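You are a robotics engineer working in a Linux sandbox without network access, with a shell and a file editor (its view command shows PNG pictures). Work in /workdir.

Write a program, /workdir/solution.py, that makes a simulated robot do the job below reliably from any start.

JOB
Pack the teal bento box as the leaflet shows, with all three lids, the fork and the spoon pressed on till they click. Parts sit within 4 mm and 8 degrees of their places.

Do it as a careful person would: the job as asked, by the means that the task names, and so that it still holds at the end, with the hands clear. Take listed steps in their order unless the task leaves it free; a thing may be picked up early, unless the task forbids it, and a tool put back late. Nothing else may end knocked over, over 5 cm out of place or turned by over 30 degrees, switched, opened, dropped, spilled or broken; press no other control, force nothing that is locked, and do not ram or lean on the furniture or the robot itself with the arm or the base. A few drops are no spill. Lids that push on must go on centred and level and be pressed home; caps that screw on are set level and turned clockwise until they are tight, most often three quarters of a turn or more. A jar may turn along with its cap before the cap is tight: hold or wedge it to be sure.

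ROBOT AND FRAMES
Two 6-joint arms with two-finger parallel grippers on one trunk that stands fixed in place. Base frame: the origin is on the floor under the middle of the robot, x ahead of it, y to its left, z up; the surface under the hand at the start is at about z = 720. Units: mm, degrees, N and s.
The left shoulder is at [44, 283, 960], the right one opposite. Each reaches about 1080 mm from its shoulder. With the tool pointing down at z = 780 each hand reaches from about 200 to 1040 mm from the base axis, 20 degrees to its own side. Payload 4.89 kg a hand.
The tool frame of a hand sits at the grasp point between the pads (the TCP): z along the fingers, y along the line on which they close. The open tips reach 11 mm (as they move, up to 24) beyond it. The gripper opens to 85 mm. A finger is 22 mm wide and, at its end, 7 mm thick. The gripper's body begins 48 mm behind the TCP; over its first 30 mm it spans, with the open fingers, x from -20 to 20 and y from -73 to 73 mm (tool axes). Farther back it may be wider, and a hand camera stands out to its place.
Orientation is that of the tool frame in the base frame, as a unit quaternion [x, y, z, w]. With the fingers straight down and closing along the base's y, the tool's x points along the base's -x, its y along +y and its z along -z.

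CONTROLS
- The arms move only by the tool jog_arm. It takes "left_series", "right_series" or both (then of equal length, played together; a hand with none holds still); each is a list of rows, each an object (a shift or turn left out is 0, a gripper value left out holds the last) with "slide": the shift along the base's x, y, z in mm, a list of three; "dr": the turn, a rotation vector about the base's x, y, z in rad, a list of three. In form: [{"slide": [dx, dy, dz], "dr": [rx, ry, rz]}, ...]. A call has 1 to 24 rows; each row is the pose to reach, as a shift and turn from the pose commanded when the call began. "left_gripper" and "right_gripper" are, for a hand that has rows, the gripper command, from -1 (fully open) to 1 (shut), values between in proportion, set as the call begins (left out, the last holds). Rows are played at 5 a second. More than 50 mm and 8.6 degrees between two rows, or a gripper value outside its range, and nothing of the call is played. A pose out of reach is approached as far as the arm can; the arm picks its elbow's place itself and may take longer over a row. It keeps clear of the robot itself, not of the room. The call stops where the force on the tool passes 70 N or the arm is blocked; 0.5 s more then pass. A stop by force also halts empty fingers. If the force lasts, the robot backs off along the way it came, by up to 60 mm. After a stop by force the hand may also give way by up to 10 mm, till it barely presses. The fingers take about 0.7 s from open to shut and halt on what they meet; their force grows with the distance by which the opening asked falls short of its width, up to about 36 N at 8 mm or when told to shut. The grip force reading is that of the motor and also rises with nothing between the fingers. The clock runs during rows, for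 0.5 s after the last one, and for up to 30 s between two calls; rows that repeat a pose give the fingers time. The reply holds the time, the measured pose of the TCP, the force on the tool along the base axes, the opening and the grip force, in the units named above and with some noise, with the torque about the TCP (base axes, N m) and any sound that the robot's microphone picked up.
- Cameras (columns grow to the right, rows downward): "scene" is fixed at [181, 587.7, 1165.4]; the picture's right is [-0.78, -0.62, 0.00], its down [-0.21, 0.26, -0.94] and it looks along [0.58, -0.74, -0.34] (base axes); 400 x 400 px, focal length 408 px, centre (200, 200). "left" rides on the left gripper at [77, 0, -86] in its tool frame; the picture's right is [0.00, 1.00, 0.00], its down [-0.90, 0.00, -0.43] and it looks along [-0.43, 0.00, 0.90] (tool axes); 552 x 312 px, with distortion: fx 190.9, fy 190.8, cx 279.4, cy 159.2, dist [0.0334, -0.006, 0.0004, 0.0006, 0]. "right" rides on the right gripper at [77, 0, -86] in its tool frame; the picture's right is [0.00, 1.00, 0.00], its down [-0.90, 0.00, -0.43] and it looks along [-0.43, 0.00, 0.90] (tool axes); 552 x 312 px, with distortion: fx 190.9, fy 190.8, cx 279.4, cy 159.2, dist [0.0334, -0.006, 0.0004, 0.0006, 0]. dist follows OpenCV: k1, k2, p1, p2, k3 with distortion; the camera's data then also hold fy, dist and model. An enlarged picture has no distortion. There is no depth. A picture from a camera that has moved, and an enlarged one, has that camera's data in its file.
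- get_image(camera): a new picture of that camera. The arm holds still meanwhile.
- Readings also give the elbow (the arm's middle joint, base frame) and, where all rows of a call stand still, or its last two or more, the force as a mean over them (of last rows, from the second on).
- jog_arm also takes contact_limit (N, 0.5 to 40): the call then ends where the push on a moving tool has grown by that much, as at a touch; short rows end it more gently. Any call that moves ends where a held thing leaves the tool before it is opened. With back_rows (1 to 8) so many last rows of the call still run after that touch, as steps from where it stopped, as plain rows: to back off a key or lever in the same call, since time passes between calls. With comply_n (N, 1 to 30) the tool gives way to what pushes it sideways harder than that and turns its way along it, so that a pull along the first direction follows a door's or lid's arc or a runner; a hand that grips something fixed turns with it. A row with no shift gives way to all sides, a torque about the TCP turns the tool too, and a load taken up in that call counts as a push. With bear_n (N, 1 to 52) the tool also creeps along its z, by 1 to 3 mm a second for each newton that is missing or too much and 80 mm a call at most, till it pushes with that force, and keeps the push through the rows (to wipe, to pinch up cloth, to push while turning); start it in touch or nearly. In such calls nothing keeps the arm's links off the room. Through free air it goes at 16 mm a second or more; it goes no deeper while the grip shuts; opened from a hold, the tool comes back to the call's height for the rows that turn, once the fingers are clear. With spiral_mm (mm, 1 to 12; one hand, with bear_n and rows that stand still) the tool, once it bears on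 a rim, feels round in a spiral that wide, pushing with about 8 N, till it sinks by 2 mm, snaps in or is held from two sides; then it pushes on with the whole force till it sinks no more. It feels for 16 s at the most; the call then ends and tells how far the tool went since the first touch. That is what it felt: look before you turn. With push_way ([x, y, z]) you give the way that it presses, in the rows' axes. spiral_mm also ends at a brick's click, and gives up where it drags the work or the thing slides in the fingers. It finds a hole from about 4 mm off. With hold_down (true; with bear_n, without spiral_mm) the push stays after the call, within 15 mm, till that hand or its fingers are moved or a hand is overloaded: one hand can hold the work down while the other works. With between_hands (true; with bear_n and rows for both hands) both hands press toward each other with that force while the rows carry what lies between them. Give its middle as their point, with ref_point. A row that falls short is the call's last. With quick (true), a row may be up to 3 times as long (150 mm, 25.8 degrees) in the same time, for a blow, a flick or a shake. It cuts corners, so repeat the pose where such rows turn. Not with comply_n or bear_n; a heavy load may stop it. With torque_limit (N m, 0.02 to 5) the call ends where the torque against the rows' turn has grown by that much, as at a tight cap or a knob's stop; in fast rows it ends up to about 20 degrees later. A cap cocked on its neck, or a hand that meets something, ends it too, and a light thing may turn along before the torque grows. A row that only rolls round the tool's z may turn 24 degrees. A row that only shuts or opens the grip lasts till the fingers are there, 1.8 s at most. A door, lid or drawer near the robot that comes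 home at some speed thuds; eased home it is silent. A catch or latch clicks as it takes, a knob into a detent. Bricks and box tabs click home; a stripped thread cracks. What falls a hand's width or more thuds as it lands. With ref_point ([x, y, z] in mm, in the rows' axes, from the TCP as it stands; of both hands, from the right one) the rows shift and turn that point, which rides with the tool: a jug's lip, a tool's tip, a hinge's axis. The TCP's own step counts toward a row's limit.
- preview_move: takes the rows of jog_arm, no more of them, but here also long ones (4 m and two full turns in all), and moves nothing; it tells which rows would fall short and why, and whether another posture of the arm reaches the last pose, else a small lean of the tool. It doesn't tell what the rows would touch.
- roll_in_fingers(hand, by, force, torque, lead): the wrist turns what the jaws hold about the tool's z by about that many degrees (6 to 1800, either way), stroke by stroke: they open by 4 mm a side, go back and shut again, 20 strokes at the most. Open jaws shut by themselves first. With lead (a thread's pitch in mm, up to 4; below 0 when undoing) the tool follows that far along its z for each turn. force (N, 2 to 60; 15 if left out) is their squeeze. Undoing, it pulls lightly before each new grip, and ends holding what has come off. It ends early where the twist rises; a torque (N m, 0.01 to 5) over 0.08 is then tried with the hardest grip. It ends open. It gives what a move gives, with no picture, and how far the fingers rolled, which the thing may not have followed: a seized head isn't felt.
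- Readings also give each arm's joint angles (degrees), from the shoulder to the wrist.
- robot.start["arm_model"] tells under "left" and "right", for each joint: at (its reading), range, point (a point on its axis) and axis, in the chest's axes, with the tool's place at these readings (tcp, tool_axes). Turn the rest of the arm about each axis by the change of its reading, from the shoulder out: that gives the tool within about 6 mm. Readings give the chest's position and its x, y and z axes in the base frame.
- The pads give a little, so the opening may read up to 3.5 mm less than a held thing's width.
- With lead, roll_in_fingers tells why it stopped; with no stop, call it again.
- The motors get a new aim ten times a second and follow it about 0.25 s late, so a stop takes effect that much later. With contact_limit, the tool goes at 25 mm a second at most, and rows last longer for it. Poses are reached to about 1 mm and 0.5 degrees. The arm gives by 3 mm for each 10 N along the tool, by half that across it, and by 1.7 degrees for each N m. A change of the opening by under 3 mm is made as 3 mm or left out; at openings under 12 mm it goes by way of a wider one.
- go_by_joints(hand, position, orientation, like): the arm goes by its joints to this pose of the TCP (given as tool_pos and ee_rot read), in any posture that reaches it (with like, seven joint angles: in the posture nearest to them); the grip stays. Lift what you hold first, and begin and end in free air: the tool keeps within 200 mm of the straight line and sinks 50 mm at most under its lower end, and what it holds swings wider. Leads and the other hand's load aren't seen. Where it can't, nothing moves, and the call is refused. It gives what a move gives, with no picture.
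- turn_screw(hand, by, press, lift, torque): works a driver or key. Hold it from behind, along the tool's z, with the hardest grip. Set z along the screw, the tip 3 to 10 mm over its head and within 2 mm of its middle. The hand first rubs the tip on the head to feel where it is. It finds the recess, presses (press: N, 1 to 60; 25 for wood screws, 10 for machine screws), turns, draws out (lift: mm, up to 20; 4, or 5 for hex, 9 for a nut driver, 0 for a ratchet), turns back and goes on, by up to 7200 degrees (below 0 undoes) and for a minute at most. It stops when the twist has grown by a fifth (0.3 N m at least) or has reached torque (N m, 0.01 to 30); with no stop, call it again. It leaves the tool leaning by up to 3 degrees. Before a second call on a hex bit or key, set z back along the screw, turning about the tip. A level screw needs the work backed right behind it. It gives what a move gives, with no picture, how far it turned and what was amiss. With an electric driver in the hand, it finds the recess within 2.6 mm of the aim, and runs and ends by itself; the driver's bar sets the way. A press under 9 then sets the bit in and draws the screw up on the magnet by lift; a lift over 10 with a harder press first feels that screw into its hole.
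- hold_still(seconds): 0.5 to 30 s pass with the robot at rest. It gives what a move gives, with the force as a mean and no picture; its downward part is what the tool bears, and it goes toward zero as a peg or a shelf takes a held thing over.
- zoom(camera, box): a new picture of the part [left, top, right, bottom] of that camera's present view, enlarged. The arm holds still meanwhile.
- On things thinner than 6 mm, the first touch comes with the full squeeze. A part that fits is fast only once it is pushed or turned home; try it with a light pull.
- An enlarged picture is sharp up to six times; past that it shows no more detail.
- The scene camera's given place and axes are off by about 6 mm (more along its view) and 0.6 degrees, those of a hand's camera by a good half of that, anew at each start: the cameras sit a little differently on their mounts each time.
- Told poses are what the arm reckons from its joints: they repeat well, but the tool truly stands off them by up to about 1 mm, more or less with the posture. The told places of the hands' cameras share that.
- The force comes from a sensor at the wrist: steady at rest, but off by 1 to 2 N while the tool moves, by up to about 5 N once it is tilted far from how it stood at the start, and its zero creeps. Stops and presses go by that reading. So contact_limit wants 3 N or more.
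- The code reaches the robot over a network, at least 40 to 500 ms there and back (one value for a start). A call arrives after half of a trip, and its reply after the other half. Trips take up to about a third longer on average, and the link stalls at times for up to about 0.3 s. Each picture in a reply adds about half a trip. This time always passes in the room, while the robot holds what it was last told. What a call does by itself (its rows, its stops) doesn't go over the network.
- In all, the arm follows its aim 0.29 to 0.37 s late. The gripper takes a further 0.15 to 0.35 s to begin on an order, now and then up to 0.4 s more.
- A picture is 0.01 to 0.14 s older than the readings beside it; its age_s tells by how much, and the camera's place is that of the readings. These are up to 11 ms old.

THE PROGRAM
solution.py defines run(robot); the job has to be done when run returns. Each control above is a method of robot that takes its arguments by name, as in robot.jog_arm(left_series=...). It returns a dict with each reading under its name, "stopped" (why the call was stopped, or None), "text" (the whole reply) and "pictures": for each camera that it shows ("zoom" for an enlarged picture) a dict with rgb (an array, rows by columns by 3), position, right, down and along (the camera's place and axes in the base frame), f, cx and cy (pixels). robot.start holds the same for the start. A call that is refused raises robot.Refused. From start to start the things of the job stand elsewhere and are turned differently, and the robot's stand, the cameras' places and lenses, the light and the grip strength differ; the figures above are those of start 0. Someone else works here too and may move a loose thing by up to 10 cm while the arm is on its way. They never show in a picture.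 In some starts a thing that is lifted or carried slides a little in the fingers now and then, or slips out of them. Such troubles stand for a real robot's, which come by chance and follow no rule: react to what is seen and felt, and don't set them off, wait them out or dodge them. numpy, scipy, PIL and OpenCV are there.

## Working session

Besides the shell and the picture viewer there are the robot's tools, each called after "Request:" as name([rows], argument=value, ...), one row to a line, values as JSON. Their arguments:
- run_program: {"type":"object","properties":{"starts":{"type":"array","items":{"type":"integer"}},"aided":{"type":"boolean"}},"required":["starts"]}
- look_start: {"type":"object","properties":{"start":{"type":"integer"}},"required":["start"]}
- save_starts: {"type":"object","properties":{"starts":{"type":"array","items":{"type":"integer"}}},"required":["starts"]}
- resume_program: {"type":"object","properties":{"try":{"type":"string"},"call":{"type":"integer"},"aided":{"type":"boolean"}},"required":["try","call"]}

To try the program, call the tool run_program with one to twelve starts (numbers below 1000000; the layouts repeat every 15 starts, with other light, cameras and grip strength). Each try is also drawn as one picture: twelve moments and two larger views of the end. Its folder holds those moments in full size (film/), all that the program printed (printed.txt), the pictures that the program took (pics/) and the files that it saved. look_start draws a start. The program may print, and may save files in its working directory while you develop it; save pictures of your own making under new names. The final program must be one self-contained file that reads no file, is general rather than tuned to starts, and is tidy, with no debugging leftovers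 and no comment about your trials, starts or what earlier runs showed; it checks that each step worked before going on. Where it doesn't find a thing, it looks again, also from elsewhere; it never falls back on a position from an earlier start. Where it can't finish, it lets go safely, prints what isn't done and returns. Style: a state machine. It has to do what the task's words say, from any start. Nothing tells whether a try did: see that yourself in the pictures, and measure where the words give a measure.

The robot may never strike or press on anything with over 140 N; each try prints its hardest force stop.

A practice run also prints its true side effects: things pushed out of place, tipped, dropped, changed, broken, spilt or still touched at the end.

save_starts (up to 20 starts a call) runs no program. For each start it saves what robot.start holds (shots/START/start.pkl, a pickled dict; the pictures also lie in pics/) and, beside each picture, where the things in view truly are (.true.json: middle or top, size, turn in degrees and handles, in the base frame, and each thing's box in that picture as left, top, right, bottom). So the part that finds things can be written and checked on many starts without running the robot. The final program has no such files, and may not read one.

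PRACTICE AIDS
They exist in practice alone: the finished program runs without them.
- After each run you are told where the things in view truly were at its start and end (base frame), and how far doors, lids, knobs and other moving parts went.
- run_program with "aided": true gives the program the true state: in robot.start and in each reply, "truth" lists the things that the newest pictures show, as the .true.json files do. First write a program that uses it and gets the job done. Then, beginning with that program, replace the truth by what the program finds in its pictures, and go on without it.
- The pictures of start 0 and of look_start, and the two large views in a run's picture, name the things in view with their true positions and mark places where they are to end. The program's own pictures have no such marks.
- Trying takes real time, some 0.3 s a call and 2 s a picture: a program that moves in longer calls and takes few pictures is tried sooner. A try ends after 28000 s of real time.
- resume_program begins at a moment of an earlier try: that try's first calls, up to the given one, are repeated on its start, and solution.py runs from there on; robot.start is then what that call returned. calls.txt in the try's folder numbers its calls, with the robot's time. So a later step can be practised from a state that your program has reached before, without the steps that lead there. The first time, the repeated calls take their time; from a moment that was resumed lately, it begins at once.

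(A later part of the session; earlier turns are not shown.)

```bash
cd /workdir && cat src/h_task.py
```

```text
# ---------------------------------------------------------------------------------------------
# The job
# ---------------------------------------------------------------------------------------------

@dataclass(eq=False)
class Step:
    """One part's place, given in the frame of the box or of the part of the `base` step.

    The part meets its seat `entry` mm above its place, and the jaws let go of it `short` mm above
    it. If it is then too high or has yet to click, the shut fingers press on its `spot` with `force`.
    """
    name: str
    kind: Kind
    offset: np.ndarray
    entry: float
    base: "Step" = None
    short: float = 0.0
    spot: tuple = None
    force: float = 15.0
    clicks: bool = False
    thing: Thing = None
    clicked: bool = False
    tries: int = 0
    fumbles: int = 0
    pushes: int = 0


def leaflet_steps():
    """The steps in the leaflet's order. The back of the box is +x, and its left is +y."""
    def seated(name, kind, x, y):
        return Step(name, kind, shift(x * SEAT_X, y * SEAT_Y, FLOOR), 5)

    dividers = [Step(name + " divider", DIVIDER, shift(0, y * SLOT_Y, FLOOR), 36, spot=(0, 0, 36))
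                for name, y in (("right", -1), ("left", 1))]
    pots = [seated("pepper pot", PEPPER_POT, 1, -1), seated("tofu pot", TOFU_POT, -1, -1)]
    lids = [Step(one.name + "'s lid", POT_LID, shift(z=22), 6.5, one, 0, (0, 0, 9.5), 35, True) for one in pots]
    cups = [seated("carrot cup", CARROT_CUP, 1, 0), seated("broccoli cup", BROCCOLI_CUP, -1, 0)]
    wraps = [seated("back wrap", WRAP, 1, 1), seated("front wrap", WRAP, -1, 1)]
    picks = [Step(one.name + "'s pick", PICK, shift(z=4.2), 21, one, 8, (0, 0, 35), 5) for one in wraps]
    lid = Step("big lid", BIG_LID, shift(z=42.7) @ turn("z", 90), 5.5, None, 0, (0, 0, 35), 38, True)
    ice = Step("ice pack", ICE_PACK, shift(0, -TRAY_Y, 11), 6, lid)
    cutlery = [Step(kind.name, kind, shift(-1, y, 15), 10, lid, 0, (14, 0, 9.2), 35, True)
               for kind, y in ((FORK, FORK_Y), (SPOON, SPOON_Y))]
    return dividers + pots + lids + cups + wraps + picks + [lid, ice] + cutlery


SEARCH_ORDER = (BIG_LID, ICE_PACK, POT_LID, SPOON, CARROT_CUP, BROCCOLI_CUP, FORK, PEPPER_POT, TOFU_POT, DIVIDER,
                WRAP, PICK)
SURVEY_TARGETS = ((70, 110), (50, 340), (-160, 340), (-160, 110))
SURVEY_EYES = ((0, 0, 390), (-120, 60, 330), (40, -110, 330), (-60, -40, 460))
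# Where a part that does not enter its seat is tried next.
RETRY_SHIFTS = ((0, 0), (0, 0), (0, 1.2), (0, -1.2), (1.3, 0.5), (-1.3, -0.5), (-0.5, 2.2), (0.5, -2.2))
# From this cost on a part counts as hemmed in.
HARD = 20
MOST_TRIES, MOST_SETBACKS, MOST_SLIDES, MOST_TROUBLES = 24, 9, 10, 60


class Packer:
    """The state machine. Each state is a method that returns the next state, or None at the end.

    choose, plan, sight, grasp, carry, set_down, release, check, judge and press put one part in its place.
    survey, examine, make_room, push, slide_box, hand_over, put_aside and recover deal with parts gone astray.
    inspect looks over the box before it is shut, at the end and whenever something has been `upset`.
    """

    def __init__(self, robot):
        self.robot = robot
        self.hands = {side: Hand(robot, name) for side, name in ((1, "left"), (-1, "right"))}
        self.hand = self.hands[-1]
        self.steps, self.things = leaflet_steps(), []
        self.blanks = {kind: [] for kind in SEARCH_ORDER}
        self.box = self.step = self.thing = self.move = self.examined = None
        self.surveys = self.troubles = self.setbacks = self.misses = self.presses = self.slides = 0
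        self.inspected = self.upset = False
        self.chance = np.random.default_rng(0)

    def run(self):
        state = self.seek_box
        while state is not None and self.troubles < MOST_TROUBLES + 5:
            try:
                state = state()
            except (Blocked, self.robot.Refused, ValueError, cv2.error) as trouble:
                print("Trouble:", trouble)
                self.troubles += 1
                state = self.recover
            for hand in self.hands.values():
                if hand.heard_click and self.step:
                    self.step.clicked = True
                hand.heard_click = False
        undone = [step.name for step in self.steps if step.thing is None]
        print("Not done: " + ", ".join(undone) if undone else "The box is packed.")

    # What the states share

    def terrain(self, *without):
        return Terrain(self.hand.board, self.box, [thing for thing in self.things if thing not in without])

    def others_than(self, thing):
        return [other for other in self.things if other is not thing and not other.vague]

    def next_step(self):
        return next((step for step in self.steps if step.thing is None), None)

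    def home_of(self, step):
        return (step.base.thing.pose if step.base else self.box) @ step.offset

    def levels(self):
        """The heights that loose things rest on: the table, the board and the cutlery rests."""
        return [self.hand.board[2, 3] + level for level in (TABLE_Z - BOARD_Z, 0, 8)]

    def over_box(self, thing):
        return bool(np.all(np.abs(apply(inverse(self.box), thing.middle)[:2]) < (85, 120)))

    def wanted(self):
        """The parts to be moved next: those that lie loose in or on the box, else those that the step calls for."""
        loose = [thing for thing in self.things if not thing.packed]
        return [thing for thing in loose if self.over_box(thing)] or [thing for thing in loose if thing.kind is self.step.kind]

    def box_top(self):
        """The big lid once it is on, else the box itself."""
        return next((thing for thing in self.things if thing.packed and thing.kind is BIG_LID), Thing(OPEN_BOX, self.box))

    def box_astray(self):
        return apart(self.box, self.hand.board) > 15

    def box_stands_at(self, pose):
        """Takes the box to stand at the pose, and what is packed to have gone along with it."""
        pose = shift(*pose[:2, 3], self.box[2, 3]) @ turn("z", heading(pose))
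        change, self.box = pose @ inverse(self.box), pose
        for thing in self.things:
            if thing.packed:
                thing.pose = change @ thing.pose
        return change

    def follow_box(self, views):
        """Finds out whether the box has been pushed, and returns the change. Once it is shut, its lid tells."""
        lid = self.box_top()
        if lid.kind is OPEN_BOX:
            return self.box_stands_at(measure_box(self.box, views))
        found = fit(BIG_LID.outline, lid.pose, views, (8, 8, 0, 0, 0, 4), 8)
        return self.box_stands_at(found.pose @ inverse(lid.pose) @ self.box if found.match > 0.55 else self.box)

    def follow(self, thing, views):
        """Finds out whether a loose thing has been nudged."""
        terrain = self.terrain(thing, self.thing)
        found = fit(thing.kind.outline, thing.pose, views, (10, 10, 0, 0, 0, 10), 12, terrain)
        if found.match > 0.6 and found.shown > 0.5:
            thing.pose = found.pose

    def errors_of(self, thing, step):
        """How far the thing is beside and above the step's place, and how far it is turned from it."""
        home = self.home_of(step)
        off = apply(inverse(home), thing.middle) - thing.kind.middle
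        turned = min(np.linalg.norm(turn_between(pose, thing.pose)) for pose in alike(thing.kind, [home]))
        return math.hypot(*off[:2]), off[2], lean(thing.pose) if thing.kind.turns is ROUND else math.degrees(turned)

    def unpack(self, thing):
        """Counts the thing, and what sits on it, as loose again and in need of a new look."""
        for step in self.steps:
            if step.thing and (step.thing is thing or step.base and step.base.thing is None):
                step.thing.packed, step.thing.vague, step.thing = False, True, None

    def park(self, hand):
        home = shift(430, 450 * hand.side, 1030) @ DOWN
        if distance(hand.pose, home) > 20:
            hand.travel(home, self.terrain())

    def reckon_for(self, hand):
        """Makes that hand the working one, and tells all poses as its joints would."""
        change, self.hand = hand.board @ inverse(self.hand.board), hand
        self.box = change @ self.box
        for thing in self.things:
            thing.pose = change @ thing.pose
        for move in filter(None, (self.move, self.move and self.move.onward)):
            move.place = change @ move.place

    def use(self, side):
        """Goes on with that side's hand, the other being out of its way."""
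        self.park(self.hands[-side])
        self.reckon_for(self.hands[side])

    def look_over(self, tool, points, terrain, opening=None, sides=(1, 0)):
        """Pictures of the points from over the tool pose (0) and from a little to its side (1)."""
        hand, views = self.hand, []
        inward = np.sign(tool[:3, 1] @ (SHOULDER * (1, hand.side, 1) - tool[:3, 3]))
        away = (50 * inward * tool[:3, 1] - 25 * tool[:3, 0]) * (1, 1, 0) + 20 * UP
        for share in sides:
            over = hand.above(shift(*(share * away)) @ tool, terrain, opening or hand.width)
            hand.travel(over if hand.held else hand.drawn_back(over, points), terrain, opening)
            views.append(hand.look_at(np.vstack([points, apply(hand.pose, hand.load)])))
        return views

    def look_around(self, spot, radius):
        """Pictures from four sides of all within the radius of the spot, by an empty hand."""
        self.use(-self.hand.side if self.hand.held else 1 if spot[1] > -40 else -1)
        terrain, views = self.terrain(), []
        for x, y in ((-1, -1), (-1, 1), (1, 1), (1, -1)):
            self.hand.peer(spot + (165 + radius / 2) * np.array([0.3 * x, 0.3 * y, 1]), spot, terrain)
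            views.append(self.hand.look_at(spot + np.vstack([circle(radius, -15), circle(radius, 15)])))
        return views

    def begin(self, thing, move):
        """Takes a planned move in hand."""
        self.thing, self.move, thing.vague = thing, move, False
        self.setbacks = self.misses = self.presses = 0
        self.use(move.side)
        return self.grasp if thing is self.examined else self.sight

    # Getting to know the table

    def seek_box(self):
        for hand in self.hands.values():
            hand.slide(shift(430, 450 * hand.side, 1030) @ DOWN, 40, opening=FULLY_OPEN)
        for x, y in product((640, 520, 740), (-80, 150, -300)):
            self.hand.slide(self.hand.within_reach(shift(x, y, 1080) @ DOWN, 20), 40)
            box = find_box(self.hand.picture(60, 60, 500, 309))
            if box is not None:
                self.box = self.hands[1].board = self.hands[-1].board = box
                return self.calibrate_cameras
        print("The teal box is not in sight.")
        return None

    def calibrate_cameras(self):
        for side in (-1, 1):
            self.use(side)
            hand, terrain, views = self.hand, self.terrain(), []
            for (x, y, z), roll, opening in (((-90, 0, 290), 0, 85), ((0, 90, 300), -80, 70), ((-60, 30, 420), 0, 55),
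                                             ((-40, -60, 290), 80, 40), ((30, 20, 330), 155, 25)):
                hand.peer(self.box[:3, 3] + (x, y * side, z), self.box[:3, 3] + 40 * UP, terrain, roll * side, opening)
                views.append(hand.picture(130, 80, 430, 250))
            mount, found = calibrate(views, self.box)
            if found.match < 0.6:
                raise Blocked("the box's outline does not fit the pictures")
            hand.mount, hand.board, self.box = mount, found.pose, found.pose
        return self.survey

    def survey(self):
        """Looks over the whole table for the loose parts, each time from other places."""
        views = []
        for side in (self.hand.side, -self.hand.side):
            self.use(side)
            hand, terrain = self.hand, self.terrain()
            for x, y in SURVEY_TARGETS:
                target = apply(hand.board, (x, y * side, 0))
                hand.peer(target + np.multiply(SURVEY_EYES[self.surveys % len(SURVEY_EYES)], (1, side, 1)), target, terrain)
                views.append(hand.picture(135, 78, 425, 242))
        self.follow_box(views)
        known = [thing for thing in self.others_than(None) if thing.packed or still_there(thing, views, self.terrain(thing))]
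        table = TableMap(views, self.hand.board, self.box, known)
        needed = [step.kind for step in self.steps]
        for kind in SEARCH_ORDER:
            if table.count(kind) < needed.count(kind):
                table.find(kind, needed.count(kind) - table.count(kind))
        for kind in SEARCH_ORDER:
            if table.count(kind) < needed.count(kind) and not table.guess(kind, self.blanks[kind]):
                self.blanks[kind].clear()
        for thing in table.things if self.surveys else ():
            same = [old for old in self.things if old.kind is thing.kind and np.linalg.norm(old.middle - thing.middle) < 7]
            thing.pose, thing.vague = (same[0].pose, same[0].vague) if same else (thing.pose, True)
        self.things, self.surveys = table.things, self.surveys + 1
        return self.choose

    def examine(self):
        """Finds out how a part lies that has been moved or has fallen."""
        thing = self.thing
        views = self.look_around(thing.middle, thing.kind.radius + 35)
        others = self.others_than(thing)
        for other in others:
            if not other.packed and np.linalg.norm(other.middle - thing.middle) < thing.kind.radius + 35:
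                self.follow(other, views)
        views = [without_lookalikes(view, thing.kind, others) for view in views]
        homes = [self.home_of(self.step)] if thing.kind is self.step.kind else []
        hints = [home for home in homes if np.linalg.norm(apply(home, thing.kind.middle) - thing.middle) < 25]
        found = search_pose(thing.kind, thing.middle, views, Terrain(self.hand.board, self.box, others), self.levels(), hints)
        if found is None:
            self.blanks[thing.kind].append(thing.middle)
            self.things.remove(thing)
            return self.survey
        thing.pose, thing.vague, self.examined, self.presses = found.pose, False, thing, 0
        return self.judge

    def inspect(self):
        """Makes sure that what has been packed is still in its place, and the box too, unless it hems a part in there."""
        views = self.look_around(self.box[:3, 3] + 35 * UP, 135)
        self.follow_box(views)
        for step in self.steps:
            if step.thing and not still_there(step.thing, views, self.terrain(step.thing)):
                self.unpack(step.thing)
        self.inspected, self.upset = True, False
        if self.box_astray() and all(not thing.vague and self.cost_with_box_at(self.hand.board, thing) < HARD
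                                     for thing in self.beside_box(self.hand.board, 40)) and self.plan_box(self.hand.board):
            return self.slide_box
< truncated lines 295-382 >
... > 0.6 and found.shown > 0.2:
                move.place, base.pose = found.pose @ inverse(base.pose) @ move.place, found.pose
        as_held = [replace(move, cost=0, grasp=inverse(held.pose))]
        setting = plan_setting(as_held, [move.place], terrain) or plan_setting(as_held, alike(thing.kind, [move.place]), terrain)
        slip = move.grasp @ held.pose
        if setting is None and (np.linalg.norm(apply(slip, thing.kind.middle) - thing.kind.middle) > 6 or lean(slip) > 8):
            self.setbacks += 3
            raise Blocked("the " + thing.kind.name + " has slid too far in the fingers")
        self.move = setting or move
        return self.set_down

    def set_down(self):
        """Lowers the part into its seat."""
        hand, step, kind, staged = self.hand, self.step, self.thing.kind, self.move.staged
        terrain = self.terrain(self.thing)
        tool = shift(*RETRY_SHIFTS[self.misses % len(RETRY_SHIFTS)]) @ self.move.place @ inverse(hand.held.pose)
        hand.travel(hand.above(tool, terrain, hand.width), terrain)
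        if kind is DIVIDER and not staged:
            tool = self.thread_in(tool)
        elif hand.feel_to(shift(z=3 if staged else 3 + step.entry - step.short) @ tool) > (8 if staged else 3):
            raise Blocked("the " + kind.name + " met something on its way down")
        gently = staged or kind.give or kind is PICK
        high = hand.push_down(tool, 5 if gently else 8, not gently)
        if high > 0.75 * (step.entry - step.short) and not (staged or hand.heard_click):
            self.misses += 1
            raise Blocked("the " + kind.name + " did not enter its seat")
        return self.release

    def thread_in(self, tool):
        """A divider is nearly as long as the box is wide: it passes the rim askew and is then turned square."""
        hand, held, free, length = self.hand, self.hand.held.pose, self.hand.force, self.move.place[:3, 0]
        square = shift(z=RIM - FLOOR - 4) @ tool
        askew = max((square @ held @ turn("z", about) @ inverse(held) for about in (22, -22)),
                    key=lambda pose: min(spare_reach(hand.side, pose), ROLL_LIMIT - abs(roll_of(hand.side, pose))))
        hand.slide(shift(z=9) @ askew)
        if hand.feel_to(askew) > 3:
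            raise Blocked("the divider met something on its way down")
        hand.play(rows_between(askew, square, 9) + [square])
        push = (hand.force - free) @ length
        return shift(*(0.7 * np.sign(push) * (abs(push) > 1.5) * length)) @ shift(*(hand.pose - square)[:2, 3]) @ tool

    def release(self):
        hand, thing = self.hand, self.thing
        thing.pose = hand.pose @ hand.held.pose
        room = rate_poses(hand.side, hand.pose[None], self.move.width + LEAVING_GAP, self.terrain(thing))[1][0]
        hand.let_go(jaw_opening(self.move.width + LEAVING_GAP + max(room, 0)))
        hand.rise(HOVER)
        return self.check

    def check(self):
        """Measures the part where it was let go."""
        hand, thing = self.hand, self.thing
        views = self.look_over(shift(z=-HOVER) @ hand.pose, apply(thing.pose, 1.2 * thing.kind.shell), self.terrain(),
                               jaw_opening(thing.kind.rests[0].holds[0].width + 36), (0, 1))
        levels = self.levels() if self.move and self.move.staged else [self.home_of(self.step)[2, 3]]
        found = measure(thing.kind, thing.pose, views, self.terrain(thing), levels)
        if not believable(thing.kind, found, views, self.terrain(thing)):
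            thing.vague = True
            return self.examine
        thing.pose, self.examined = found.pose, thing
        return self.judge

    def judge(self):
        """Decides from the part's measured pose whether it is home, is to be pressed or is to be taken up again."""
        thing, step = self.thing, self.step
        if thing.kind is not step.kind:
            return self.choose
        aside, high, turned = self.errors_of(thing, step)
        if thing.kind is BIG_LID and step.clicked and abs(high) < 3.5 and turned < 45 and lean(thing.pose) < 3:
            self.box_stands_at(thing.pose @ inverse(step.offset))
            aside = turned = 0
        if step.clicks and step.clicked:
            home = aside < 8 and abs(high) < 6 and turned < 10
        else:
            home = math.hypot(aside, high) < 3.2 and high < 2.5 and turned < 5
            home &= not step.clicks or (self.presses == 2 and step.tries > 4)
        if home:
            step.thing, thing.packed = thing, True
            self.upset |= aside > 1.5 and not (step.base or self.inspected)
        elif step.spot and self.presses < 2 and aside < 3 and -4 < high < step.entry + 2 and turned < 10:
            return self.press
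        elif self.over_box(thing):
            self.upset = not self.inspected
        return self.choose

    def press(self):
        """Presses the part home with the shut fingers."""
        thing, step = self.thing, self.step
        depth = max(self.errors_of(thing, step)[1], 0)
        for side in (self.hand.side, -self.hand.side):
            self.use(side)
            tool = plan_press(apply(thing.pose, step.spot) - depth * UP, side, self.terrain(thing))
            if tool is not None:
                hand, self.presses, self.inspected = self.hand, self.presses + 1, False
                self.move = self.examined = None
                hand.travel(hand.above(shift(z=depth) @ tool, self.terrain(), 0), self.terrain(), 0)
                hand.feel_to(shift(z=depth + 3) @ tool)
                thing.pose = shift(z=np.clip(hand.push_down(tool, step.force), 0, depth) - depth) @ thing.pose
                hand.rise(HOVER)
                return self.check
        return self.choose

    # Putting things right

    def hand_over(self):
        """The other hand takes the part over, coming in along its own fingers."""
        giver, taker, thing, move = self.hand, self.hands[-self.hand.side], self.thing, self.move
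        terrain, opening = self.terrain(thing), jaw_opening(move.onward.width + PASSING_GAP)
        giver.travel(move.place @ inverse(giver.held.pose), terrain)
        thing.pose = giver.pose @ giver.held.pose
        self.reckon_for(taker)
        try:
            tool = thing.pose @ move.onward.grasp
            taker.travel(tool @ shift(z=-100), terrain, opening)
            taker.slide(tool @ shift(z=-30))
            taken = taker.feel_to(tool) < 3 and taker.take(thing, move.onward)
        finally:
            if taker.held:
                self.move, idle, opening = move.onward, giver, jaw_opening(move.width + PASSING_GAP)
            else:
                self.reckon_for(giver)
                idle = taker
            idle.let_go(opening)
            idle.slide(idle.pose @ shift(z=-100))
            self.park(idle)
        if not taken:
            raise Blocked("the other hand did not get hold of the " + thing.kind.name)
        return self.carry

    def make_room(self):
        """Frees a part that is hard to get at: it is pushed, or the box or the neighbours in the way are moved."""
        thing, step, terrain = self.thing, self.step, self.terrain(self.thing)
        cost = taking_cost(thing.kind, thing.pose, terrain)
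        easier = min(cost - 3, HARD)
        push = plan_push(thing.kind, thing.pose, terrain, self.terrain(), self.chance)
        if push and push.cost < easier and step.pushes < 2 + step.fumbles:
            self.move = push
            return self.push
        blocking = self.in_the_way(easier)
        if cost >= HARD and not blocking and thing in self.beside_box(self.box, 40):
            places = [shift(*way) @ self.hand.board for far in (26, 38) for way in circle(far, 0, 8)]
            if any(self.cost_with_box_at(place, thing) < easier and self.plan_box(place) for place in places):
                return self.slide_box
        for other in blocking or ([] if self.move else self.neighbours(25)):
            move = plan_aside(other.kind, other.pose, self.terrain(other))
            if move:
                self.unpack(other)
                return self.begin(other, move)
        if self.move and not (push and step.fumbles > 2 + 2 * step.pushes):
            return self.begin(thing, self.move)
        self.move, thing.vague = push, push is None
        return self.push if push else self.survey

    def neighbours(self, reach):
        """The things within reach of the part that can be moved, the nearest first."""
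        thing = self.thing
        fast = [step.base.thing for step in self.steps if step.base and step.thing]
        fast += [step.thing for step in self.steps if step.clicks or step.kind is DIVIDER]
        gaps = {other: cdist(apply(thing.pose, thing.kind.skin), apply(other.pose, other.kind.skin)).min()
                for other in self.others_than(thing) if other not in fast and (self.over_box(thing) or not other.packed)}
        return sorted((other for other in gaps if gaps[other] < reach), key=gaps.get)

    def in_the_way(self, easier):
        """The neighbours without which it costs less than `easier` to take the part."""
        def cost_without(others):
            return taking_cost(self.thing.kind, self.thing.pose, self.terrain(self.thing, *others))

        near = self.neighbours(60)
        for other in near[::-1]:
            rest = [one for one in near if one is not other]
            near = rest if cost_without(rest) < easier else near
        return near if cost_without(near) < easier else []

    def beside_box(self, place, reach):
        """The loose things outside the box that it would come within reach of at the place."""
        return [thing for thing in self.things if not thing.packed and not self.over_box(thing) and np.any(np.all(
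            np.abs(apply(inverse(place) @ thing.pose, thing.kind.skin)[:, :2]) < OPEN_BOX.points[:, :2].max(axis=0) + reach, axis=1))]

    def cost_with_box_at(self, place, thing):
        others = [Thing(other.kind, place @ inverse(self.box) @ other.pose) if other.packed else other
                  for other in self.things if other is not thing]
        return taking_cost(thing.kind, thing.pose, Terrain(self.hand.board, place, others))

    def plan_box(self, place):
        """Plans the move that slides the box to the place; tells whether there is one."""
        top = self.box_top()
        terrain = Terrain(self.hand.board, shift(z=-RIM) @ self.box, [thing for thing in self.things if thing is not top])
        free = self.slides < MOST_SLIDES and not self.beside_box(place, 5)
        move = free and plan_slide(top, place @ inverse(self.box) @ top.pose, terrain)
        self.move = move or self.move
        return bool(move)

    def slide_box(self):
        """Takes the box by a wall or by its lid's handle and slides it along the board."""
        self.use(self.move.side)
        hand, move, top = self.hand, self.move, self.box_top()
        opening = jaw_opening(move.width + TAKING_GAP + move.room)
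        self.slides, self.examined = self.slides + 1, None
        for thing in self.beside_box(self.box, 6):
            thing.vague = True
        try:
            if hand.come_down(top.pose @ move.grasp, self.terrain(), opening) and hand.take(top, move):
                start = hand.pose
                hand.slide(move.place @ inverse(top.pose) @ start, 4.0, contact_limit=20)
                self.box_stands_at(hand.pose @ inverse(start) @ self.box)
        finally:
            hand.let_go(opening)
        hand.rise(HOVER)
        return self.inspect

    def push(self):
        """Comes down beside the part with the shut fingers and pushes it along."""
        self.use(self.move.side)
        hand, thing, terrain = self.hand, self.thing, self.terrain()
        tool, way = thing.pose @ self.move.grasp, (self.move.place - thing.pose)[:3, 3]
        self.step.pushes += 1
        self.examined, self.inspected, self.upset, thing.vague = None, False, True, True
        hand.travel(hand.above(tool, terrain, 0), terrain, 0)
        if hand.feel_to(tool) < 3:
            start = hand.pose
            hand.play(rows_between(start, shift(*way) @ start, 12), contact_limit=8)
            thing.pose = shift(*(max(distance(start, hand.pose) - RUN_UP / 2, 0) * unit(way))) @ thing.pose
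            hand.slide(shift(*(-3 * unit(way))) @ hand.pose)
        hand.rise(HOVER)
        return self.examine

    def put_aside(self):
        """Brings the held part to a free spot, so that it can be taken anew."""
        hand, kind, terrain = self.hand, self.thing.kind, self.terrain(self.thing)
        as_held = [replace(self.move, cost=0, grasp=inverse(hand.held.pose), staged=True, onward=None)]
        for pose in [rest.pose for rest in kind.rests] + [hand.pose @ hand.held.pose]:
            spots = staging_places(kind, pose, terrain)
            move = spots and plan_setting(as_held, alike(kind, spots), terrain)
            if move:
                self.move = move
                return self.carry
        hand.feel_to(shift(z=-120) @ hand.pose)
        return self.release

    def still_held(self):
        """Whether the hand has its part. A soft one is pinched too lightly to be felt for sure, so it is looked for."""
        hand, held = self.hand, self.hand.held
        if held is None or hand.grips(held.kind, self.move.width):
            return held is not None
        if not held.kind.give:
            return False
        view = hand.look_at(apply(hand.pose, hand.load))
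        return measure_held(held.kind, held.pose, self.move.width, view, self.others_than(self.thing)).match > 0.55

    def recover(self):
        """Draws the hand back. What it still holds is tried again; else the table is surveyed anew."""
        if not all(hand.mount.any() for hand in self.hands.values()):
            return self.seek_box if self.troubles < 8 else None
        self.upset = True
        if self.hands[-self.hand.side].held:
            self.hand.rise(HOVER)
            self.use(-self.hand.side)
        hand = self.hand
        hand.play([hand.pose] * 2)
        self.setbacks += 1
        if hand.held and self.setbacks > MOST_SETBACKS + 4:
            hand.feel_to(shift(z=-120) @ hand.pose)
            return self.release
        hand.rise(HOVER / 2 if hand.held else HOVER)
        if self.still_held():
            hopeful = self.misses < len(RETRY_SHIFTS) and self.setbacks < MOST_SETBACKS and self.troubles < MOST_TROUBLES
            return self.put_aside if not hopeful else self.realign if self.misses and not self.move.staged else self.carry
        if hand.held:
            hand.let_go(jaw_opening(self.move.width + TAKING_GAP + 4))
        if self.thing in self.things and not self.thing.packed:
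            self.things.remove(self.thing)
        return self.survey if self.troubles < MOST_TROUBLES else self.finish

    def finish(self):
        for hand in self.hands.values():
            self.park(hand)
        return None


def run(robot):
    Packer(robot).run()
```

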